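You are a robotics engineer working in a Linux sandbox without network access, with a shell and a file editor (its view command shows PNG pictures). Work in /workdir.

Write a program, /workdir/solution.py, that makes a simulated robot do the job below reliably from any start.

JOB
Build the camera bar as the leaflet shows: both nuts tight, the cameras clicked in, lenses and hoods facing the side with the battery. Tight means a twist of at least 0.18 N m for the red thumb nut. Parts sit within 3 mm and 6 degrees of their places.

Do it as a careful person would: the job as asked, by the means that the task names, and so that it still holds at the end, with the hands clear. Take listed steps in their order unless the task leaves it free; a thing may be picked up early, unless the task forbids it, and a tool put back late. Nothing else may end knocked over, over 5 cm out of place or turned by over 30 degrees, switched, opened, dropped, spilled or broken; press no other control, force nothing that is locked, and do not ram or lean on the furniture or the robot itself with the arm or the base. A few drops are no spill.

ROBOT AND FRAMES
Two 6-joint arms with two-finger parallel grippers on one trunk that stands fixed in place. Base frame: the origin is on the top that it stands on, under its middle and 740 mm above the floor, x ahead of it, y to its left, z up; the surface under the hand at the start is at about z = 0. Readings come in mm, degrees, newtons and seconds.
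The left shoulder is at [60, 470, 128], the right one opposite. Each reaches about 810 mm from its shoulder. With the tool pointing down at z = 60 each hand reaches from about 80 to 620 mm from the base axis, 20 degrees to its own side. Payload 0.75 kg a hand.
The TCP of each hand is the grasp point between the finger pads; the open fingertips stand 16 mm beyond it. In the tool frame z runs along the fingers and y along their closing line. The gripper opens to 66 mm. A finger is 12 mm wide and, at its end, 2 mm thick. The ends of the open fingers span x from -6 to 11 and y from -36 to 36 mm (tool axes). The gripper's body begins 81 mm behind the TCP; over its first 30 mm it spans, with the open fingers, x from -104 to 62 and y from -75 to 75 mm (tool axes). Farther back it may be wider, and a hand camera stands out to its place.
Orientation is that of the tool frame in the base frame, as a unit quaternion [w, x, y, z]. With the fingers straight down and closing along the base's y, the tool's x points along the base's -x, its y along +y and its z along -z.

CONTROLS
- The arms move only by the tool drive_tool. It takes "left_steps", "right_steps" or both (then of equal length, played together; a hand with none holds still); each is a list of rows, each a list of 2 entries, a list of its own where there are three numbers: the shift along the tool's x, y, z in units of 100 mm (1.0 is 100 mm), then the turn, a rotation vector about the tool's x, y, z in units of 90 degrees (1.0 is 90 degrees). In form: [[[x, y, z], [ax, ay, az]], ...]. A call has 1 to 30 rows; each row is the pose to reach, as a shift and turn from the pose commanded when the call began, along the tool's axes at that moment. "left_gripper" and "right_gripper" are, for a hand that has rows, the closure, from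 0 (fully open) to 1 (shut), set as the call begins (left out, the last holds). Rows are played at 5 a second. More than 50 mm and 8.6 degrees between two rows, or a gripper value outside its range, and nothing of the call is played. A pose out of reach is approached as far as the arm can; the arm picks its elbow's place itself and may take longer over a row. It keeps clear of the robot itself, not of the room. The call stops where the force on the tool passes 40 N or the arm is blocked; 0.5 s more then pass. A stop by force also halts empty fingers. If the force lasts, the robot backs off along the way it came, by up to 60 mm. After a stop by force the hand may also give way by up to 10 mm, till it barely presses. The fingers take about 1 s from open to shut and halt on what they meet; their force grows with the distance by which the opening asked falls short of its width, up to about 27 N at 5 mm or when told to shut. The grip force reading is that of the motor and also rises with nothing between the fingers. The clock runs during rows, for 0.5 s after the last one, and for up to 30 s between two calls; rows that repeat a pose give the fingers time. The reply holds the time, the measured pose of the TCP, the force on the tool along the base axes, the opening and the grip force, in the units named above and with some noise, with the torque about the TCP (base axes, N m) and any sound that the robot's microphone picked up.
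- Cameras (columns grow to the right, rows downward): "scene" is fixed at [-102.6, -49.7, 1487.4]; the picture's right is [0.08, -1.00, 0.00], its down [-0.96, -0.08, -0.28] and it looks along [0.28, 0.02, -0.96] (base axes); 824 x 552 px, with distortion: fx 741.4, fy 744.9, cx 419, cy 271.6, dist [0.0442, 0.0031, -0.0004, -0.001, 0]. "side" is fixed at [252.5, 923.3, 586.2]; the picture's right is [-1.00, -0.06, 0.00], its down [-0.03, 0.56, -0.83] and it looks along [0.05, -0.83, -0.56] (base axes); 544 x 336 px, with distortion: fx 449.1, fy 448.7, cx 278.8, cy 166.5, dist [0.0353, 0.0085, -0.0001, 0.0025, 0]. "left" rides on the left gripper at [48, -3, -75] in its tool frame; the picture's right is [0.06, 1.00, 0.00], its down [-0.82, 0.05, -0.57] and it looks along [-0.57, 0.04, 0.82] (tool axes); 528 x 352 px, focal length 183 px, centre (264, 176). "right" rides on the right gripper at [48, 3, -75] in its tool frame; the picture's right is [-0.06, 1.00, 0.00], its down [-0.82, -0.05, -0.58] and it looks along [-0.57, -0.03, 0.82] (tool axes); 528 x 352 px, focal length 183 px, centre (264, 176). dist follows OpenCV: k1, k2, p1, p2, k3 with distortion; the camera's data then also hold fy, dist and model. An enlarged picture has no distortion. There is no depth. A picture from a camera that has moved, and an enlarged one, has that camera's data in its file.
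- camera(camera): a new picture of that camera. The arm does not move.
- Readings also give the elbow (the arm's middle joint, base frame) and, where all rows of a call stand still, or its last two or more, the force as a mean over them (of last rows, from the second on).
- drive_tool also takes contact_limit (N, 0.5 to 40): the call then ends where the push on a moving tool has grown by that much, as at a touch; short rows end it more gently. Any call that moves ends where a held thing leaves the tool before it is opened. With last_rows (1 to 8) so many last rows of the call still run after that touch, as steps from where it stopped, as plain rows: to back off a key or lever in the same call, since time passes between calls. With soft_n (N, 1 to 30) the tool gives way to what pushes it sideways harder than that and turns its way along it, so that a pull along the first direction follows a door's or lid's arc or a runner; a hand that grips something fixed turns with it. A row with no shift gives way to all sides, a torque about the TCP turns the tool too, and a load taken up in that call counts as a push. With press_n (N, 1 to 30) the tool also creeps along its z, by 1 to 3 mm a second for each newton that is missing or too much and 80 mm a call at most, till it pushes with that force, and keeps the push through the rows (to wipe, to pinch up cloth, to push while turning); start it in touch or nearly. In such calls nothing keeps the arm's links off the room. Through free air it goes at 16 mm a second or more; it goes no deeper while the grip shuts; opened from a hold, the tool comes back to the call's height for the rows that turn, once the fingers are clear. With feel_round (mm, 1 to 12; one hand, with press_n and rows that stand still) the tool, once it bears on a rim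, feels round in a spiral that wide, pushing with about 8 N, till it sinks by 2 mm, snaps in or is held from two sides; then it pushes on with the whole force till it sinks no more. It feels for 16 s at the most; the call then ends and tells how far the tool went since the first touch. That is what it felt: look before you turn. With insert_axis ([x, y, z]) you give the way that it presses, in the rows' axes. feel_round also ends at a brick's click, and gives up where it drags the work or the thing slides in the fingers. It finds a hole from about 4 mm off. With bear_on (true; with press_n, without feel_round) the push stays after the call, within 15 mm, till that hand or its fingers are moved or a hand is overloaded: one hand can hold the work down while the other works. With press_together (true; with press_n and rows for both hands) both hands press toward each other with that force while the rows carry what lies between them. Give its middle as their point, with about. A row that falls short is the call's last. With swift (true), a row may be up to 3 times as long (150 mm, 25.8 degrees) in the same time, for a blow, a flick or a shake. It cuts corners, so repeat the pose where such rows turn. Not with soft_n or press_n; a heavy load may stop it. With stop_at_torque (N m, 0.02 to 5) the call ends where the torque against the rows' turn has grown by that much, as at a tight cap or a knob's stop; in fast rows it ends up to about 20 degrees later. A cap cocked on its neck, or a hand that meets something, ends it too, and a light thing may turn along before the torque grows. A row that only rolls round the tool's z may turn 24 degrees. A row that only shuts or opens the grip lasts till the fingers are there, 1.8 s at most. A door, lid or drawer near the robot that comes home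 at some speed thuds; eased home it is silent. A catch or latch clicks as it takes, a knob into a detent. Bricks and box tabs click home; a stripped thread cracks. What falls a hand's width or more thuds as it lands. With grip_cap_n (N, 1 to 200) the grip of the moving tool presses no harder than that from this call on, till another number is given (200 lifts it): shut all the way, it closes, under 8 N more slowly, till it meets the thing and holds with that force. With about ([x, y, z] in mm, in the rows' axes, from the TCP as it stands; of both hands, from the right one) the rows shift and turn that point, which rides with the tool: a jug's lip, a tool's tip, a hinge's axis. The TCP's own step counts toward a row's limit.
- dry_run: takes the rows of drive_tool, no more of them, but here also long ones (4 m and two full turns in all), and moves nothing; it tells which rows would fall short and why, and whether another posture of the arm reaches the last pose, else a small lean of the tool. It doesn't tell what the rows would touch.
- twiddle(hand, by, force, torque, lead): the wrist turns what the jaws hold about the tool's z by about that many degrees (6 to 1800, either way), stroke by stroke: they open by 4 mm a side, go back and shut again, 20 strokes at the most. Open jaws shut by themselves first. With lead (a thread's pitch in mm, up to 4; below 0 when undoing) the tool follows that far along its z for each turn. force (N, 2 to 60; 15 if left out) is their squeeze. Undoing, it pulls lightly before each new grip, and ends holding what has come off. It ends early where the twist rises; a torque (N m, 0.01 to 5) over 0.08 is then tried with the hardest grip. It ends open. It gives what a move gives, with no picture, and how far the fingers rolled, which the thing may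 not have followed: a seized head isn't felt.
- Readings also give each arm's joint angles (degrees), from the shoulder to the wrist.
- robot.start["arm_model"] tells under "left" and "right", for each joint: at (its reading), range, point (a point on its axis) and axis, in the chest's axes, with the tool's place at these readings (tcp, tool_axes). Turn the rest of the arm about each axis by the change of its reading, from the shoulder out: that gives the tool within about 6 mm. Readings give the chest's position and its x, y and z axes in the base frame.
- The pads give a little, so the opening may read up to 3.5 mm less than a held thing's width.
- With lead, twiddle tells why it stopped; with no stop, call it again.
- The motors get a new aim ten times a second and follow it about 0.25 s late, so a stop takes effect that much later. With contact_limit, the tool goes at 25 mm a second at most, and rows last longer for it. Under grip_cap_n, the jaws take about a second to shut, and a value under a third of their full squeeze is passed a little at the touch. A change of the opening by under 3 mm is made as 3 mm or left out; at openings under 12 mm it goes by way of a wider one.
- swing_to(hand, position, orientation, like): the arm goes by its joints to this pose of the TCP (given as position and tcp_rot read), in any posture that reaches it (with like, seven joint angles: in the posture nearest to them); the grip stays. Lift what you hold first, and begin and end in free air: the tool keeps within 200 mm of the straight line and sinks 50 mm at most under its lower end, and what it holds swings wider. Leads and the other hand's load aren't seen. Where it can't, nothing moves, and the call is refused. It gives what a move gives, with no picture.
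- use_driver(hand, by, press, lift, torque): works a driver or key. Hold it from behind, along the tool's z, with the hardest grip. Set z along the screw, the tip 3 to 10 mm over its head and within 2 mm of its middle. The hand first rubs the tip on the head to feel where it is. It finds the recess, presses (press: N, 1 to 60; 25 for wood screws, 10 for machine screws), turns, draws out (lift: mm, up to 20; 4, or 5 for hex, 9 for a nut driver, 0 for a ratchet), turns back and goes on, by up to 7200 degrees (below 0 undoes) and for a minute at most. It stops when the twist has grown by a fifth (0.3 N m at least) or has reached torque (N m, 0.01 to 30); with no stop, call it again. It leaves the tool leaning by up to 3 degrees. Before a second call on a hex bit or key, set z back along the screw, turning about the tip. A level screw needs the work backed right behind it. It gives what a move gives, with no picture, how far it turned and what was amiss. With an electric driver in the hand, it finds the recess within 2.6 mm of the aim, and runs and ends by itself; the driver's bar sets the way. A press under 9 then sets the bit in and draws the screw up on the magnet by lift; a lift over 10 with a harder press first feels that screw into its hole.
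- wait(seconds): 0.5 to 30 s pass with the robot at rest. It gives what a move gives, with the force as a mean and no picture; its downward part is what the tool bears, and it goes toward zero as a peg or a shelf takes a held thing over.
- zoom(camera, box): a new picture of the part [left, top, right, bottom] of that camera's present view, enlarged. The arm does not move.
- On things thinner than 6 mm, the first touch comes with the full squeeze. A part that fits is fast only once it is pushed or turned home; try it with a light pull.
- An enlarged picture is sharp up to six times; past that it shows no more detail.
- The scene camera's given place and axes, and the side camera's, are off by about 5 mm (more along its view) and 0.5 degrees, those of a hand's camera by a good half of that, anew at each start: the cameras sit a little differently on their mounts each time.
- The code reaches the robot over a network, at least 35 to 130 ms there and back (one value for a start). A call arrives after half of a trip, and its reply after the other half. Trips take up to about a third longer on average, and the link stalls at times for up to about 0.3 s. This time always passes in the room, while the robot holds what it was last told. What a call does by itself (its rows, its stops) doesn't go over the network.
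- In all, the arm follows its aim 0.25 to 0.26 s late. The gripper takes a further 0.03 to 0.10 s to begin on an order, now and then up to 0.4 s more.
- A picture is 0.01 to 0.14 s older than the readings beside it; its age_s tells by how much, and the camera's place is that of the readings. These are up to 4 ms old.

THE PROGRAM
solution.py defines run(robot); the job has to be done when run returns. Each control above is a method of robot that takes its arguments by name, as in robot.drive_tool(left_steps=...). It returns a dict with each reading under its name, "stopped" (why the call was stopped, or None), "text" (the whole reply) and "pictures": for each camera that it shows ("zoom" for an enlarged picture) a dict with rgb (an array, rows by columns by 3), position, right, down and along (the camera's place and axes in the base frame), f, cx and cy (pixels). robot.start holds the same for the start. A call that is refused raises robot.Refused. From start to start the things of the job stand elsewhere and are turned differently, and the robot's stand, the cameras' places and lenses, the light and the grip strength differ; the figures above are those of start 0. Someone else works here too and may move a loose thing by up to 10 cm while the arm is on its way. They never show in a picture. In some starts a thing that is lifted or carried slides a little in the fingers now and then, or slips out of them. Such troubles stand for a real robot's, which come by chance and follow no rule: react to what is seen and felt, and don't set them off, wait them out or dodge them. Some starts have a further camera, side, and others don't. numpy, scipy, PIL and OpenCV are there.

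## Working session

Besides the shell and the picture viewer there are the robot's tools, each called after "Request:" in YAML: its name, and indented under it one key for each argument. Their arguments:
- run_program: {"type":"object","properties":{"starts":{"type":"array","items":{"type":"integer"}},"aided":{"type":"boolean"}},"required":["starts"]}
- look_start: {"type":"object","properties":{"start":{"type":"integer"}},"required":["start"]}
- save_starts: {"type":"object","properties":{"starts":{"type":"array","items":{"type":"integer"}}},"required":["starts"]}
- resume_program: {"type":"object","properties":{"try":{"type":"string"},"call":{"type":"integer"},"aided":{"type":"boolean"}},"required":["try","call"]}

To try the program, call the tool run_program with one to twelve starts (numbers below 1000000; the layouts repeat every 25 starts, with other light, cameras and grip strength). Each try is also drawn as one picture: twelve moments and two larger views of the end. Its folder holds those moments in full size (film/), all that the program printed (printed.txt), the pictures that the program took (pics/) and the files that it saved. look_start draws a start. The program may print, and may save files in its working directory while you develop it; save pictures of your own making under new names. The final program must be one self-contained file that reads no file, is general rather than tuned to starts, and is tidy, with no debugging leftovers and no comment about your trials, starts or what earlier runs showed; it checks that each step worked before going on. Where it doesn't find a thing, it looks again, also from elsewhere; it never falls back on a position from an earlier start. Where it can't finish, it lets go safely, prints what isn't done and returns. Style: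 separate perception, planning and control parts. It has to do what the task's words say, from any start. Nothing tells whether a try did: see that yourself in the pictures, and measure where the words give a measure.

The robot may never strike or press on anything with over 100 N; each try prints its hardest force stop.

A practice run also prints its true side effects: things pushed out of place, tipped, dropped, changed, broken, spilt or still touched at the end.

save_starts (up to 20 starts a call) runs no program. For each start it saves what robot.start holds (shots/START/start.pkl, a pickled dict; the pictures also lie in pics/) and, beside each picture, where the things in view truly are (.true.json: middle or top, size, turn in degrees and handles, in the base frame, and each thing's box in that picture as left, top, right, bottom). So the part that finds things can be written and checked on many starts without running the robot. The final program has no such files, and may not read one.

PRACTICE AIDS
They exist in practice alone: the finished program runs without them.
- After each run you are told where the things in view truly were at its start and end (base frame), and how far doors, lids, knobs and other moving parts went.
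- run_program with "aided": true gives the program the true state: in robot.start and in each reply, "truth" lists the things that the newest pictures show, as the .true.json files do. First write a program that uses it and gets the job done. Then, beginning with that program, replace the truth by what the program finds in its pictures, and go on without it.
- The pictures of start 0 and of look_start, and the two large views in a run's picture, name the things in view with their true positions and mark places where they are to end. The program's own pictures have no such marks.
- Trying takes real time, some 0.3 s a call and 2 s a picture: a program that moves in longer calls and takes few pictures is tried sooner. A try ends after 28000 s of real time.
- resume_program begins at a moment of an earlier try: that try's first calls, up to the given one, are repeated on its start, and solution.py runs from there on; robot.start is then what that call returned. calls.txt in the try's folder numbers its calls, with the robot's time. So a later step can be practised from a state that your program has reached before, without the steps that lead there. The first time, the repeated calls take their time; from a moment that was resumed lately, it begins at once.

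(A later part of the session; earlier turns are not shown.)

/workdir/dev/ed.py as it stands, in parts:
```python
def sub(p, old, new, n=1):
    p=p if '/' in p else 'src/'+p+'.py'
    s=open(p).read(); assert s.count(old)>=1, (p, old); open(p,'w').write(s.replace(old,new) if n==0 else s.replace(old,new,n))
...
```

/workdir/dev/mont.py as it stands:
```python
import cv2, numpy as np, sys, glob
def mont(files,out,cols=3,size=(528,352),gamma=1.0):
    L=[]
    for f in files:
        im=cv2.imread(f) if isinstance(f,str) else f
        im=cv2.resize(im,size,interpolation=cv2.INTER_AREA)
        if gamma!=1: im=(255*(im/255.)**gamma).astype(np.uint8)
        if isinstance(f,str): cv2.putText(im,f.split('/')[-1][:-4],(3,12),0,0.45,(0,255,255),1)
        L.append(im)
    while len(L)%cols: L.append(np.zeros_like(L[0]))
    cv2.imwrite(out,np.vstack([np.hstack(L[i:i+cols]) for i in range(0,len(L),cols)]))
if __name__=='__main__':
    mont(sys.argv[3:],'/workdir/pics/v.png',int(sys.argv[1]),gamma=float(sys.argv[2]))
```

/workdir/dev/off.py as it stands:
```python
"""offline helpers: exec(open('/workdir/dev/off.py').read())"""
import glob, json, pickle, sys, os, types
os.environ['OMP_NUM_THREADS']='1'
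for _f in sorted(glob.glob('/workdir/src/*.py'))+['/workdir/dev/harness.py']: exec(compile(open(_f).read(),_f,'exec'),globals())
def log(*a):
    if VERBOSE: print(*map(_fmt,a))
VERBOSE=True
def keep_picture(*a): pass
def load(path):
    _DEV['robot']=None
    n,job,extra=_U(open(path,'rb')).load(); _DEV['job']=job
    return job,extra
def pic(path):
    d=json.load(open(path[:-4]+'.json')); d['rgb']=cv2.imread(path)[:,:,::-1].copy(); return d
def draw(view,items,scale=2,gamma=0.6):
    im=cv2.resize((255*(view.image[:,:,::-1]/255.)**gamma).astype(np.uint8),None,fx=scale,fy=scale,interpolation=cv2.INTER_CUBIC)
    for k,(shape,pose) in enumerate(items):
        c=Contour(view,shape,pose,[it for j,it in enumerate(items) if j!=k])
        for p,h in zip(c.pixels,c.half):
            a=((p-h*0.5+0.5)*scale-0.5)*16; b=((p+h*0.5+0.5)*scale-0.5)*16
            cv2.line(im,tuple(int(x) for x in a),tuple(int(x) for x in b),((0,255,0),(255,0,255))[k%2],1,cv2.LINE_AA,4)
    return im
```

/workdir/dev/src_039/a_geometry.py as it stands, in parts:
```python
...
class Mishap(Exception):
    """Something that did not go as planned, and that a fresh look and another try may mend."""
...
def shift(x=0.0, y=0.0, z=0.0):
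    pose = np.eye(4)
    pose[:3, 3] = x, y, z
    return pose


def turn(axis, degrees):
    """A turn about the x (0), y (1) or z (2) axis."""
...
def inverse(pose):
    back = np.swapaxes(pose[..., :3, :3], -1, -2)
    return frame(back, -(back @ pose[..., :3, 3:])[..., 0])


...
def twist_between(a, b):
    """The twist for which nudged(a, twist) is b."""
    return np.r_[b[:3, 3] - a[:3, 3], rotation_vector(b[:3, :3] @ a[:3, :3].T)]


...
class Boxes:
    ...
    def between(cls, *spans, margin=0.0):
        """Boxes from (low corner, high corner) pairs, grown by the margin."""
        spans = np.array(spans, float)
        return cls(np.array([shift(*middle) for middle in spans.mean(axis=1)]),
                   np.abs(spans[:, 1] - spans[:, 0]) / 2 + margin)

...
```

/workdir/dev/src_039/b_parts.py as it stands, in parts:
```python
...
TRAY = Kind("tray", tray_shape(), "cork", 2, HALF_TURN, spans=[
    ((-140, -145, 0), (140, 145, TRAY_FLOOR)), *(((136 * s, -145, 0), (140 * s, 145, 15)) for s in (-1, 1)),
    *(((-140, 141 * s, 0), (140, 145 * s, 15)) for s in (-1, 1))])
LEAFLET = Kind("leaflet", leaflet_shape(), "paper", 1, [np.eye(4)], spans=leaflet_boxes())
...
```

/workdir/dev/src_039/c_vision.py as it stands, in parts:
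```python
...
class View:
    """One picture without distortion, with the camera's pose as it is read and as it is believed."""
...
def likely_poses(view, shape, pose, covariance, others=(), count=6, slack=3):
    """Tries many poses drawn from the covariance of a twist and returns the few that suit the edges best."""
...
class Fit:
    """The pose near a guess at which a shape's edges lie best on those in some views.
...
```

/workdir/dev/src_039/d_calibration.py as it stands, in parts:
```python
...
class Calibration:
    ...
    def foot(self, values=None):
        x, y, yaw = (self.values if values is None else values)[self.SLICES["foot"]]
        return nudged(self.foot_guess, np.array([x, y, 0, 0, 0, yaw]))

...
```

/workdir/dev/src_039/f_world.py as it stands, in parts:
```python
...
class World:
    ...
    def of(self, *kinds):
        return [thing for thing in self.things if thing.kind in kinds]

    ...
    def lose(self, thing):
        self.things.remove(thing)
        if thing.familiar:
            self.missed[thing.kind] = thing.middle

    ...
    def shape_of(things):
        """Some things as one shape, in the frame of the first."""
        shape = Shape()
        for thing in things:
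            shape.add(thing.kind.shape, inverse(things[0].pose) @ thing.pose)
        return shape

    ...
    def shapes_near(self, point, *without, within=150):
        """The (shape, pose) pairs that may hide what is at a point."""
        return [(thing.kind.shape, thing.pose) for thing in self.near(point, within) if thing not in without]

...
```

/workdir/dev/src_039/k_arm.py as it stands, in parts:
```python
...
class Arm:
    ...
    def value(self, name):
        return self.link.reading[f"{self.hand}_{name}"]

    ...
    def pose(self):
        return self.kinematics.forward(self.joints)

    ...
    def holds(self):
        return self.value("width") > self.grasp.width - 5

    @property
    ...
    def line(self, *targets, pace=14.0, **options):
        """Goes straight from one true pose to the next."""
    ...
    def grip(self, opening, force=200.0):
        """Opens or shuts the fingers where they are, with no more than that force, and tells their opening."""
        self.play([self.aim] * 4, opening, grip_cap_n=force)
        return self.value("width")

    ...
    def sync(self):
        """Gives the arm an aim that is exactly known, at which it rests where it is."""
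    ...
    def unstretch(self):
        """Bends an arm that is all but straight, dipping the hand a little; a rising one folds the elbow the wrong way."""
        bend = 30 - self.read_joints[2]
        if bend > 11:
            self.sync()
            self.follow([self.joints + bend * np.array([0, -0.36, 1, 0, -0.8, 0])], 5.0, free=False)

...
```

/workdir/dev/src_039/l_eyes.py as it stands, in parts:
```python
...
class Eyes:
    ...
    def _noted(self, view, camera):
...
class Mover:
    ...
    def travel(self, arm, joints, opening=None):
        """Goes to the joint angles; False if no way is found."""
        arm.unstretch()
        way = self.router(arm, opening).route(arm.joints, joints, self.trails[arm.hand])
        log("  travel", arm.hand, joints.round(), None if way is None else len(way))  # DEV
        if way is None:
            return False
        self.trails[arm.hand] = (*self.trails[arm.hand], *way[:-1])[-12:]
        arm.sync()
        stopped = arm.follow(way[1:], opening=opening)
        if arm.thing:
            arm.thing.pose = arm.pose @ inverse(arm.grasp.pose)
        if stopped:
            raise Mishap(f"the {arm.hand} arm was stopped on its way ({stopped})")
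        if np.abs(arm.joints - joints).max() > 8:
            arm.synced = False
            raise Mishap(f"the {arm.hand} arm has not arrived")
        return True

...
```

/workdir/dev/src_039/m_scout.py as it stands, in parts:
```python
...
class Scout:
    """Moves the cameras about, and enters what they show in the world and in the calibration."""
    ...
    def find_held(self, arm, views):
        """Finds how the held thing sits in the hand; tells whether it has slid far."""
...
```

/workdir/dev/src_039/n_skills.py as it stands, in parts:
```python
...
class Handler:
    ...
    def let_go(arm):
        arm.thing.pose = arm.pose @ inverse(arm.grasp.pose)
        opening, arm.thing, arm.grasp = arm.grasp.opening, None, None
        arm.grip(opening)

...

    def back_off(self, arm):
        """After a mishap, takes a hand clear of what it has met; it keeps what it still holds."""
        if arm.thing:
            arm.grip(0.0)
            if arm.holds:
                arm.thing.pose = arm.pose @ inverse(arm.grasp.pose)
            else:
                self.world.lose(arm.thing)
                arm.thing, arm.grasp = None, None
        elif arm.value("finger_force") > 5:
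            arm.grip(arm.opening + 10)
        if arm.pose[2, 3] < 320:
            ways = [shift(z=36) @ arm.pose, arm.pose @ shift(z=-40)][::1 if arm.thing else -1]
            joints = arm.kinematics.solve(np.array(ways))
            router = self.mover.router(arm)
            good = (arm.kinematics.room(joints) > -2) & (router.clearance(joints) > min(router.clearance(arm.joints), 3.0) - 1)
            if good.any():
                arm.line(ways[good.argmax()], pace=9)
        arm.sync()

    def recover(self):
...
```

```bash
cd /workdir; d=runs/039_start35/dbg; python3 dev/mont.py 3 1 $d/0886_aim.jpg $d/0889_aim.jpg $d/0892_aim.jpg $d/0895_aim.jpg $d/0907_aim.jpg $d/0914_seat.jpg; grep -n "MISHAP\|! " runs/039_start35/log.txt | head | cut -c1-200; grep -A1 -E "^(88[3-9]|89[0-9]|90[0-9]|91[0-3]) drive" runs/039_start35/replies.txt | grep time | sed 's/right_position.*//; s/left_//g; s/mean force[^|]*|//; s/tcp_rot[^|]*|//; s/ft_torque[^|]*|//; s/elbow.*//' | cut -c1-230
```

```text
265: 304     ! drive_tool stopped in row 11 (left hand): the torque grew by the amount asked; the commanded pose is now the measured one []
386: 461     ! drive_tool stopped in row 6 (right hand): the torque grew by the amount asked; the commanded pose is now the measured one []
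554: 619     ! drive_tool None ['heard: snap']
631: 681     ! drive_tool None ['heard: snap']
671: 708     ! drive_tool stopped in row 6 (right hand): the force on the tool passed its limit at 44 N (the readings are from after the stop); the commanded pose is now the measured one []
672: 708 MISHAP the right hand was stopped (stopped in row 6 (right hand): the force on the tool passed its limit at 44 N (the readings are from after the stop); the commanded pose is now the measured
750: 782     ! drive_tool None ['heard: snap']
932: 914 MISHAP the recorder does not sit right 
942: 929 MISHAP no recorder can be taken as things lie 
951: 941 MISHAP no recorder can be taken as things lie 
    time: 1705.2 | position: [268.9, -104.9, 91.6] |  wrist_force: [-2.6, 6.7, -1.7] |  width: 49.4 | finger_force: 25.9 | joint angles: [75.7, 49.3, 0.0, 41.0, -18.2, 77.4, -10.0] | 
    time: 1706.6 | position: [278.0, -110.9, 65.0] |  wrist_force: [1.3, -2.7, 1.1] |   width: 49.4 | finger_force: 25.2 | joint angles: [75.0, 51.9, 0.0, 41.2, -18.2, 74.0, -10.0] | 
    time: 1709.8 | position: [282.0, -107.9, 60.4] |  wrist_force: [-4.3, 13.6, -2.9] |   width: 49.4 | finger_force: 26.0 | joint angles: [74.2, 52.1, 0.0, 41.5, -17.2, 73.8, -11.3] | 
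    time: 1712.9 | position: [285.1, -109.7, 57.8] |  wrist_force: [-4.6, 14.3, -0.9] |   width: 49.4 | finger_force: 25.9 | joint angles: [74.1, 53.6, 0.0, 39.0, -17.3, 75.2, -12.0] | 
    time: 1716.3 | position: [279.4, -108.0, 59.5] |  wrist_force: [3.9, -15.5, -0.9] |   width: 49.4 | finger_force: 25.5 | joint angles: [74.6, 49.4, 0.0, 47.2, -18.1, 69.0, -9.8] | 
    time: 1719.8 | position: [284.5, -109.7, 58.6] |  wrist_force: [-0.8, -2.2, 4.6] |   width: 49.4 | finger_force: 26.0 | joint angles: [74.2, 50.7, 0.0, 44.7, -17.9, 70.2, -10.8] | 
    time: 1722.0 | position: [285.3, -112.3, 55.9] |  wrist_force: [3.6, -15.9, -1.2] |   width: 49.4 | finger_force: 25.8 | joint angles: [74.1, 50.6, 0.0, 45.7, -18.0, 68.3, -10.0] | 
    time: 1724.1 | position: [285.1, -111.4, 53.3] |  wrist_force: [-3.1, 7.0, -4.8] |   width: 49.4 | finger_force: 26.0 | joint angles: [74.1, 50.6, 0.0, 46.2, -17.9, 68.1, -10.0] | 
    time: 1725.9 | position: [284.7, -111.3, 52.8] |  wrist_force: [-2.5, 6.7, -4.0] |   width: 49.4 | finger_force: 25.8 | joint angles: [74.1, 50.6, 0.0, 46.2, -17.8, 68.1, -10.0] | 
    time: 1727.7 | position: [284.8, -111.4, 51.4] |  wrist_force: [-2.5, 8.2, -4.4] |   width: 49.4 | finger_force: 26.2 | joint angles: [74.1, 51.0, 0.0, 45.7, -17.7, 68.5, -10.0] | 
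    time: 1729.6 | position: [284.6, -111.3, 51.2] |  wrist_force: [0.7, -7.1, -4.7] |   width: 49.4 | finger_force: 25.9 | joint angles: [74.1, 50.9, 0.0, 45.8, -17.7, 68.4, -10.0] | 
    time: 1731.4 | position: [284.1, -111.2, 54.1] |  wrist_force: [1.4, -6.2, -5.8] |   width: 49.4 | finger_force: 25.8 | joint angles: [74.1, 50.6, 0.0, 45.9, -17.7, 68.6, -10.6] | 
    time: 1733.6 | position: [284.1, -111.2, 52.5] |  wrist_force: [0.8, -9.2, 0.7] |   width: 49.4 | finger_force: 25.9 | joint angles: [74.1, 50.8, 0.0, 45.8, -17.7, 68.6, -10.7] | 
    time: 1735.8 | position: [286.3, -111.7, 50.6] |  wrist_force: [-1.1, -2.5, 5.1] |   width: 49.4 | finger_force: 26.4 | joint angles: [74.0, 50.6, 0.0, 46.7, -17.9, 67.3, -10.2] | 
    time: 1738.5 | position: [285.0, -110.7, 50.8] |  wrist_force: [4.6, -13.7, 5.0] |   width: 49.4 | finger_force: 25.7 | joint angles: [74.2, 49.4, 0.0, 49.2, -18.6, 65.3, -9.8] | 
    time: 1741.3 | position: [289.1, -108.4, 49.9] |  wrist_force: [5.9, -12.0, 2.7] |   width: 58.8 | finger_force: 0.1 | joint angles: [73.8, 49.3, 0.0, 49.6, -19.0, 65.1, -9.2] | 
    time: 1745.7 | position: [289.4, -104.5, 49.4] |  wrist_force: [-1.8, 12.4, 2.0] |   width: 59.0 | finger_force: 0.0 | joint angles: [73.7, 48.8, 0.0, 50.5, -19.1, 65.2, -10.1] | 
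    time: 1748.3 | position: [266.7, -88.2, 100.2] |  wrist_force: [3.6, -12.3, 0.6] |   width: 59.4 | finger_force: 0.0 | joint angles: [75.5, 41.6, 0.0, 54.0, -18.7, 70.3, -10.0] | 
    time: 1751.0 | position: [268.6, -91.6, 100.7] |  wrist_force: [-2.6, 11.7, -1.9] |   width: 59.4 | finger_force: 0.0 | joint angles: [75.4, 42.6, 0.0, 52.1, -18.7, 71.1, -10.4] | 
```

View /workdir/pics/v.png

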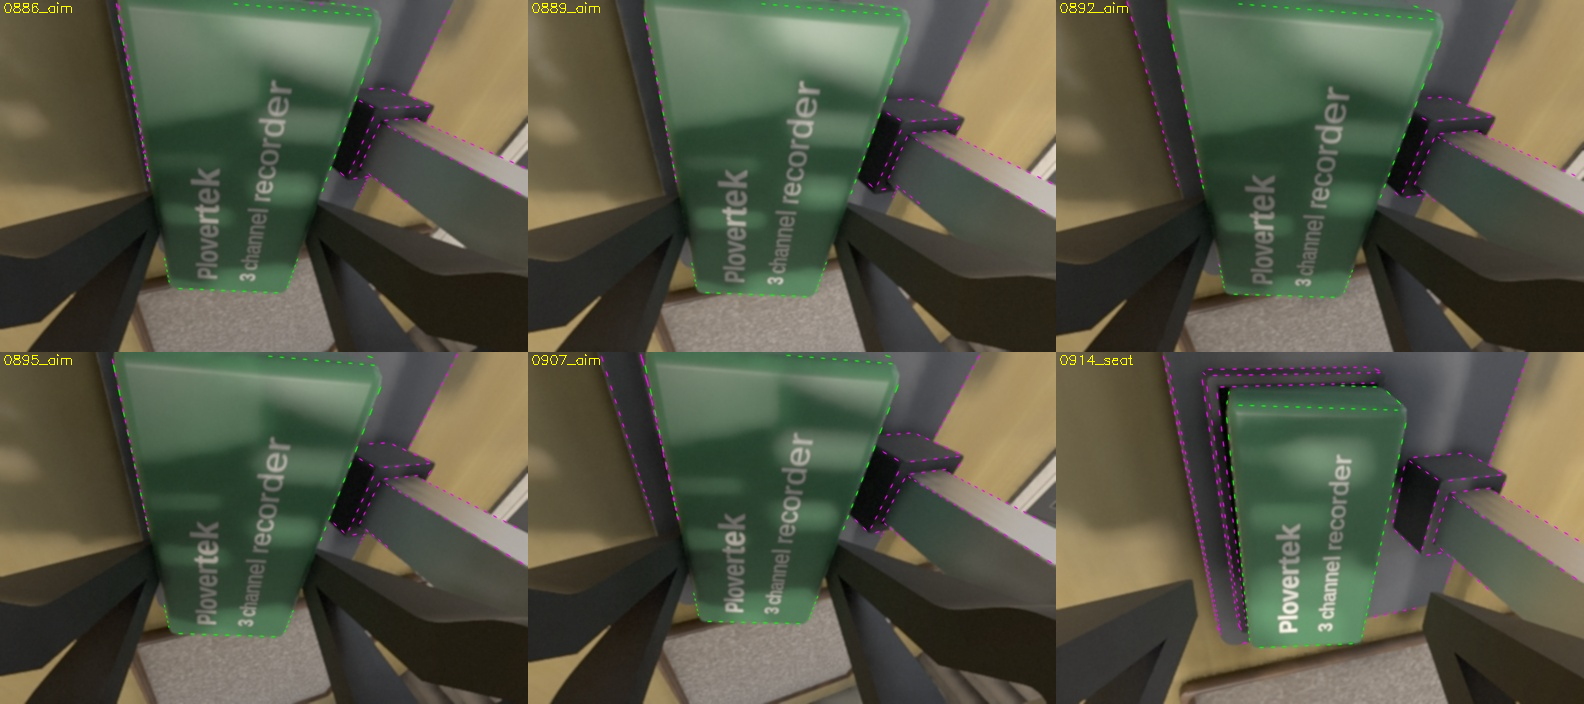

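```bash
cd /workdir; export OMP_NUM_THREADS=1; cat > /tmp/e1.py <<'EOF'
exec(open('dev/ed.py').read())
sub('l_eyes', '''        arm.unstretch()
        way =''', '''        arm.synced = False
        arm.unstretch()
        way =''')
sub('l_eyes', '''            arm.synced = False
            raise Mishap(f"the {arm.hand} arm has not arrived")''', '''            raise Mishap(f"the {arm.hand} arm has not arrived")''')
between('n_skills', '    def back_off(self, arm):', '        if arm.pose[2, 3] < 320:', '''    def back_off(self, arm):
        """After a mishap, takes a hand clear of what it has met; it keeps what it still holds, and nothing else."""
        arm.synced = False
        if arm.thing:
            arm.grip(0.0)
            if arm.holds:
                arm.thing.pose = arm.pose @ inverse(arm.grasp.pose)
            else:
                self.world.lose(arm.thing)
                self.let_go(arm)
        elif arm.value("finger_force") > 5:
            arm.grip(arm.opening + 10)
''')
sub('n_skills', '''            if good.any():
                arm.line(ways[good.argmax()], pace=9)
        arm.sync()
''', '''            if good.any():
                arm.sync()
                arm.line(ways[good.argmax()], pace=9)
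''')
sub('k_arm', '''        return self.value("width") > self.grasp.width - 5
''', '''        return abs(self.value("width") - self.grasp.width) < 5
''')
EOF
python3 /tmp/e1.py; ls runs/039_start35/pics | grep -E "^08(8[5-9]|9)|^88|^89" | head; ls runs/039_start35/pics | tail -3; sed -n 1,74p src/d_calibration.py; grep -n "def own_room" -B3 -A14 src/g_planner.py; grep -n "def base" -A8 src/a_geometry.py
```

```text
089_right.json
089_right.png
882_right.json
882_right.png
883_zoom.json
883_zoom.png
885_right.json
885_right.png
886_zoom.json
886_zoom.png
998_zoom.png
999_zoom.json
999_zoom.png

# ======================================================================================
# PERCEPTION: where the hands and the cameras truly are
# ======================================================================================

class Calibration:
    """Estimates the joints' offsets, the cameras' mounts and the arms' mounts from sightings of the foot.

    nominal holds the arms as the readings describe them, kinematics the arms where they truly stand.
    """

    SLICES = {"left": slice(0, 18), "right": slice(18, 36), "scene": slice(36, 42), "foot": slice(42, 45)}
    ARM_SPREAD = [1.0, 0.5, 0.5, 2.5, 2.5, 3.5] + [3.0, 3.0, 3.5, 0.35, 0.35, 0.35] + [3.0, 3.0, 2.0, 0.5, 0.5, 0.1]
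    SPREAD = np.array(ARM_SPREAD * 2 + [5.0, 5.0, 10.0, 0.5, 0.5, 0.5] + [30.0, 30.0, 5.0])
    JITTER = np.diag([0.25, 0.25, 0.3, 0.08, 0.08, 0.06]) ** 2

    def __init__(self, start):
        self.nominal, self.kinematics = ({hand: Kinematics(hand, start) for hand in HANDS} for _ in range(2))
        self.begin(np.eye(4))

    def begin(self, foot):
        self.values, self.covariance = np.zeros(len(self.SPREAD)), np.diag(self.SPREAD ** 2)
        self.foot_guess, self.sightings = FOOT.levelled(foot, 0.0), []

    def offsets(self, hand):
        return self.values[self.SLICES[hand]][:6]

    def camera(self, view, values=None):
        """Where a view's camera truly is."""
        own = (self.values if values is None else values)[self.SLICES[view.camera]]
        if view.camera == "scene":
            return nudged(view.read, own)
        arm = self.nominal[view.camera]
        true, read = arm.forward([view.joints + own[:6], view.joints])
        mount = nudged(arm.shoulder, own[12:]) @ inverse(arm.shoulder)
        return mount @ true @ inverse(read) @ view.read @ nudged(np.eye(4), own[6:12])

    def foot(self, values=None):
        x, y, yaw = (self.values if values is None else values)[self.SLICES["foot"]]
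        return nudged(self.foot_guess, np.array([x, y, 0, 0, 0, yaw]))

    def _seen(self, view, values):
        return view.read @ inverse(self.camera(view, values)) @ self.foot(values)

    def _jacobian(self, view):
        here = self._seen(view, self.values)
        jacobian = np.zeros((6, len(self.values)))
        for k in itertools.chain(*(range(s.start, s.stop) for s in (self.SLICES[view.camera], self.SLICES["foot"]))):
            moved = self.values.copy()
            moved[k] += 0.01
            jacobian[:, k] = twist_between(here, self._seen(view, moved)) / 0.01
        return here, jacobian

    def foot_doubt(self, view):
        """The covariance of the twist by which the foot may seem to be off in this view."""
        jacobian = self._jacobian(view)[1]
        return jacobian @ self.covariance @ jacobian.T + 4 * self.JITTER

    def add(self, view, foot, information):
        """Takes in the pose at which the view shows the foot, with the information matrix of its twist."""
        weight = np.linalg.inv(np.linalg.inv(information) + self.JITTER)
        self.sightings.append((view, view.read @ inverse(view.pose) @ foot, weight))
        for _ in range(4):
            normal, pull = np.diag(self.SPREAD ** -2), -self.values / self.SPREAD ** 2
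            for seen_in, seen, weight in self.sightings:
                expected, jacobian = self._jacobian(seen_in)
                miss = twist_between(expected, seen)
                trust = weight / (1 + miss @ weight @ miss / 40)
                normal, pull = normal + jacobian.T @ trust @ jacobian, pull + jacobian.T @ trust @ miss
            self.covariance = np.linalg.inv(normal)
            self.values = self.values + self.covariance @ pull

        for hand in HANDS:
            self.kinematics[hand].shoulder = nudged(self.nominal[hand].shoulder, self.values[self.SLICES[hand]][12:])
15-        body = self.kinematics.body(joints, self.in_hand)
16-        return np.minimum(body.clearance(self.obstacles, enough), self.own_room(joints, enough))
17-
18:    def own_room(self, joints, enough):
19-        """How far the hand keeps from the base of its own arm."""
20-        return self.in_hand.at(self.kinematics.forward(joints)).clearance(self.base, enough)
21-
22-    @staticmethod
23-    def stride(a, b):
24-        """About how far the hand's farthest corner moves between joint angles, in mm."""
25-        return np.linalg.norm((a - b) * (9, 9, 7, 4, 4, 2), axis=-1)
26-
27-    def route(self, start, goal, trail=()):
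28-        """Joint angles from the start to the goal, with straight stretches between them, or None.
29-
30-        trail holds joint angles by which the arm has come, and which may lead it out again.
31-        """
32-        for clear in (24.0, 13.0, 6.0):
344:    def base(self):
345-        return self.BASE_BOXES.at(shift(*self.shoulder[:2, 3]))
346-
347-    def solve(self, tool):
348-        """The joint angles for any array of tool poses; a pose beyond reach gives a stretched elbow."""
349-        tool = inverse(self.shoulder) @ tool
350-        wrist = tool[..., :3, 3] - tool[..., :3, 2] * self.HAND
351-        upper, fore = np.linalg.norm(self.UPPER_ARM), self.FOREARM
352-        crook = np.degrees(np.arctan2(self.UPPER_ARM[0], self.UPPER_ARM[2]))
```

```bash
cd /workdir; export OMP_NUM_THREADS=1; sed -i 's/return abs(self.value("width") - self.grasp.width) < 5/return self.value("width") > self.grasp.width - 5/' src/k_arm.py; grep -nE "^ *(88[4-9]|89[0-5]) " runs/039_start35/calls.txt | cut -c1-120; python3 - <<'EOF'
import glob,json,numpy as np
for f in sorted(glob.glob('/workdir/runs/039_start35/pics/*.json'),key=lambda f:int(f.split('/')[-1].split('_')[0])):
    d=json.load(open(f)); p=np.array(d['position'])
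    if int(f.split('/')[-1].split('_')[0])>900 and np.linalg.norm(p[:2]-(260,-110))<90 and p[2]<200: print(f.split('/')[-1],p,d.get('call'),end='; ')
EOF
```

```text
884:884 1706.6 s drive_tool
885:885 1706.8 s camera
886:886 1706.9 s zoom
887:887 1709.8 s drive_tool
888:888 1709.9 s camera
889:889 1710.0 s zoom
890:890 1712.9 s drive_tool
891:891 1713.1 s camera
892:892 1713.2 s zoom
893:893 1716.3 s drive_tool
894:894 1716.4 s camera
895:895 1716.5 s zoom
946_left.json [248.4 -53.7 125.9] None; 947_zoom.json [248.4 -53.7 125.9] None; 949_left.json [253.8 -51.4 122.3] None; 950_zoom.json [253.8 -51.4 122.3] None; 952_left.json [256.8 -53.4 120.3] None; 953_zoom.json [256.8 -53.4 120.3] None; 955_left.json [250.7 -48.8 119. ] None; 956_zoom.json [250.7 -48.8 119. ] None; 967_left.json [256.2 -49.8 108.8] None; 968_zoom.json [256.2 -49.8 108.8] None; 974_left.json [240.1 -32.7 160.1] None; 975_zoom.json [240.1 -32.7 160.2] None; 
```

```bash
cd /workdir; export OMP_NUM_THREADS=1; cat > dev/t35.py <<'EOF'
exec(open('/workdir/dev/off.py').read())
job,(arm,step)=load('/workdir/runs/039_start35/state/884.pkl'); w=job.world; E=job.scout.eyes; P='/workdir/runs/039_start35/pics/'
def views_at(n): return [E._noted(View(pic(P+f)),'left') for f in ('%d_left.png'%n,'%d_zoom.png'%(n+1))]
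true=shift(313,-44)@turn(2,-89); print(twist_between(true,w.foot.pose))
ims=[]; foot0=w.foot.pose.copy()
for n in (946,949,952,955,967):
    vs=views_at(n); job.scout.find_held(arm,vs)
    others=w.shapes_near(w.foot.middle,*w.built,*w.of(TRAY,LEAFLET),within=280); shape=w.shape_of(w.built)
    res=[]
    for s in [w.foot.levelled]+likely_poses(vs[0],shape,w.foot.levelled,Scout.STANDING,others,10):
        r=Fit(vs[:1],shape,w.foot.levelled,Scout.STANDING,others,(5,3,2),s); f=Fit(vs,shape,w.foot.levelled,Scout.STANDING,others,start=r.pose); res.append((f.score,f.seen,r.score,twist_between(foot0,f.pose),np.sqrt(np.diag(f.doubt))[:3],f.pose))
    res.sort(key=lambda r:-r[0])
    for r in res[:1]+res[4:5]+res[-1:]: print(n,'%.2f %.0f %.2f'%r[:3],r[3],r[4])
    if n in(946,952): ims.append(draw(vs[0],[(arm.thing.kind.shape,arm.thing.pose),(shape,res[0][-1])],2))
cv2.imwrite('/workdir/pics/v.png',np.vstack(ims))
EOF
python3 dev/t35.py
```

```text
[-3.42 -1.87  0.93 -0.2  -0.11 -0.77]
  held 0.79 72.37 [0.12 -0.07 -0.12 -0.33 0.28 0.17]
946 0.67 132 0.70 [ 4.75 -0.15 -2.58  0.36  0.5  -1.99] [0.11 0.1  0.16]
946 0.67 132 0.70 [ 4.75 -0.15 -2.58  0.36  0.51 -2.  ] [0.11 0.1  0.16]
946 0.66 139 0.58 [ 0.62 -0.02 -0.62  0.54  0.04  0.55] [0.1  0.12 0.15]
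  held 0.79 72.57 [-0.13 -0.05 -0 0.22 -0.28 -0.11]
949 0.67 135 0.61 [ 0.46  0.12 -0.37  0.57  0.17  0.11] [0.09 0.13 0.15]
949 0.67 135 0.61 [ 0.47  0.14 -0.35  0.59  0.19  0.08] [0.09 0.13 0.15]
949 0.65 132 0.67 [ 7.8  -2.61 -5.82  0.23  0.51 -1.24] [0.09 0.15 0.19]
  held 0.78 68.25 [0.59 -0.04 -0.62 0.43 2.31 -0.2]
952 0.70 158 0.64 [ 0.59  0.24 -0.41  0.43  0.02  0.03] [0.07 0.12 0.13]
952 0.70 158 0.65 [ 0.59  0.25 -0.4   0.43  0.03  0.03] [0.07 0.12 0.13]
952 0.70 158 0.65 [ 0.59  0.24 -0.4   0.43  0.02  0.03] [0.07 0.12 0.13]
  held 0.79 65.88 [0.97 -0.16 -0.57 0.14 0.38 0.19]
955 0.67 135 0.60 [ 0.47  0.35 -0.5   0.6   0.23  0.32] [0.09 0.13 0.15]
955 0.66 127 0.70 [ 5.36 -0.91 -3.5   0.27  0.53 -1.58] [0.11 0.15 0.17]
955 0.66 134 0.59 [ 0.43  0.29 -0.54  0.58  0.21  0.41] [0.1  0.13 0.15]
  held 0.78 63.86 [-0.24 -0.14 0.04 0.26 -0.47 -0.32]
967 0.69 154 0.66 [ 0.93  0.02 -0.78  0.65  0.2   0.41] [0.08 0.12 0.13]
967 0.68 154 0.66 [ 0.94  0.02 -0.79  0.65  0.2   0.39] [0.08 0.12 0.13]
967 0.68 154 0.66 [ 0.94  0.02 -0.79  0.65  0.2   0.39] [0.08 0.12 0.13]
```

View /workdir/pics/v.png

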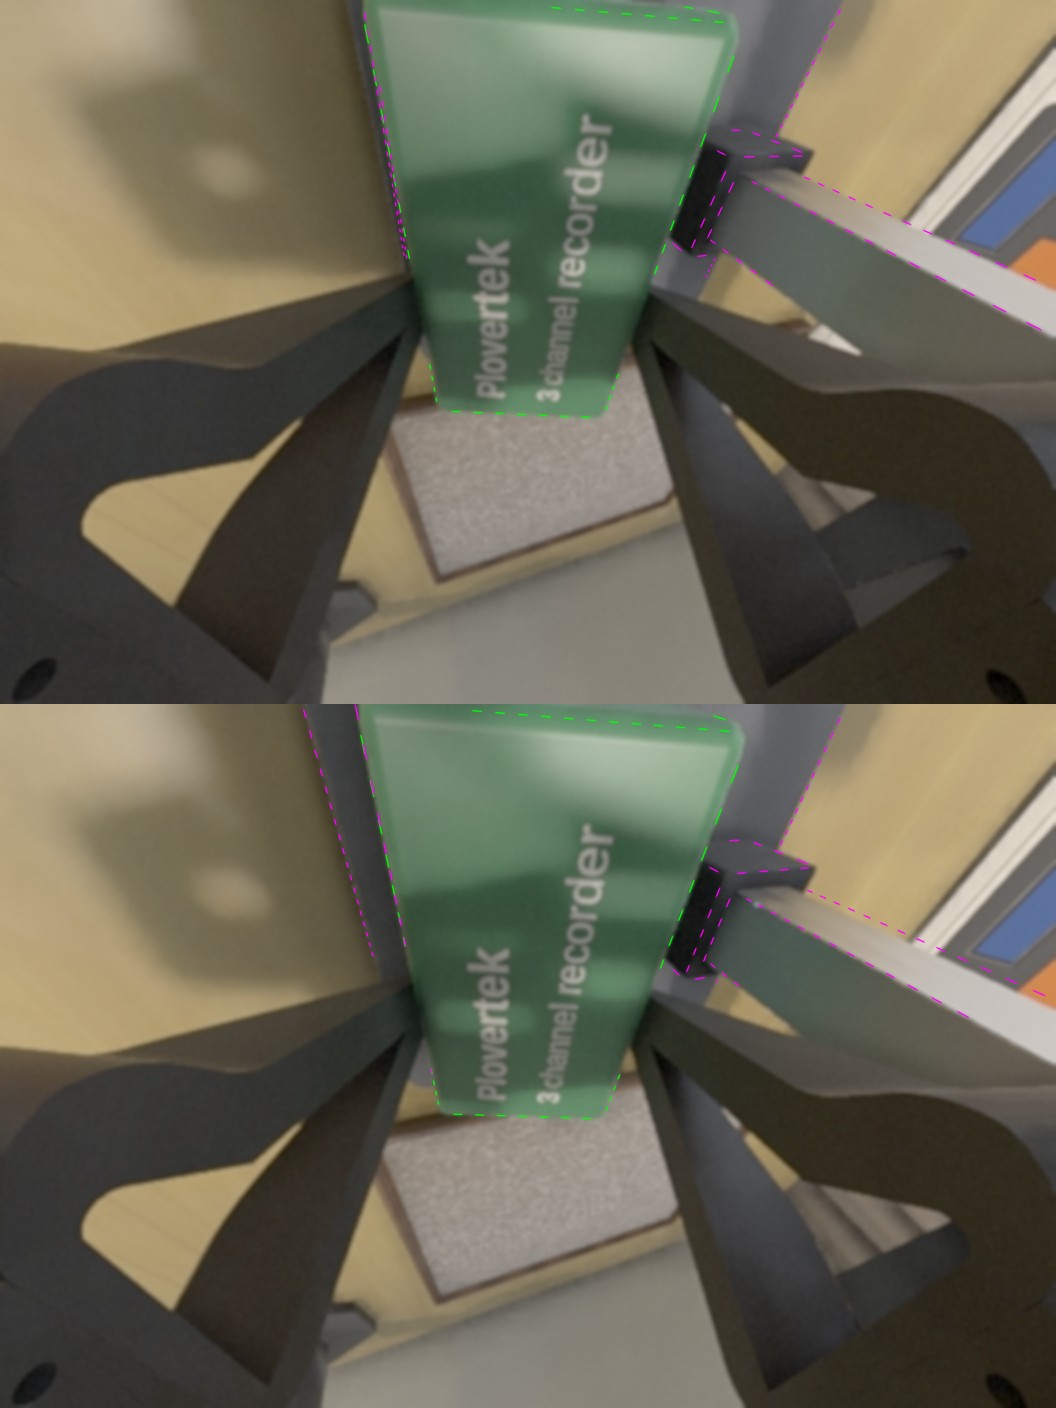

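```bash
cd /workdir; wc -l src/*.py; ls dev | head -80; ls runs | tail -15
```

```text
   369 src/a_geometry.py
   218 src/b_parts.py
   405 src/c_vision.py
    74 src/d_calibration.py
   188 src/e_survey.py
   193 src/f_world.py
   316 src/g_planner.py
    83 src/h_vantage.py
   209 src/k_arm.py
   124 src/l_eyes.py
   263 src/m_scout.py
   428 src/n_skills.py
    81 src/z_job.py
  2951 total
a.txt
b.txt
build.sh
calib.pkl
calvals.pkl
data.py
e1.py
e2.py
e3.py
e4.py
e5.py
e6.py
ed.py
explib.py
harness.py
lagfit.py
mont.py
mosaics.pkl
off.py
options.json
parts0.py
plansim.py
replies.py
rows0.pkl
rows31.pkl
s1.py
s2.py
s3.py
s4.py
s5.py
s6.py
s7.py
s8.py
s9.py
show.sh
src_021
src_030
src_034
src_035
src_039
t1.py
t10.py
t11.py
t12.py
t13.py
t14.py
t15.py
t16.py
t17.py
t18.py
t19.py
t2.py
t20.py
t21.py
t22.py
t23.py
t24.py
t25.py
t26.py
t27.py
t28.py
t29.py
t3.py
t30.py
t31.py
t32.py
t33.py
t34.py
t35.py
t4.py
t5.py
t5b.py
t6.py
t7.py
t8.py
t9.py
util.py
world0.pkl
world26.pkl
world27.pkl
038_start27
038_start28
038_start30
038_start32
038_start33
039_start11
039_start2
039_start25
039_start31
039_start33
039_start35
039_start37
039_start4
039_start8
039_start9
```

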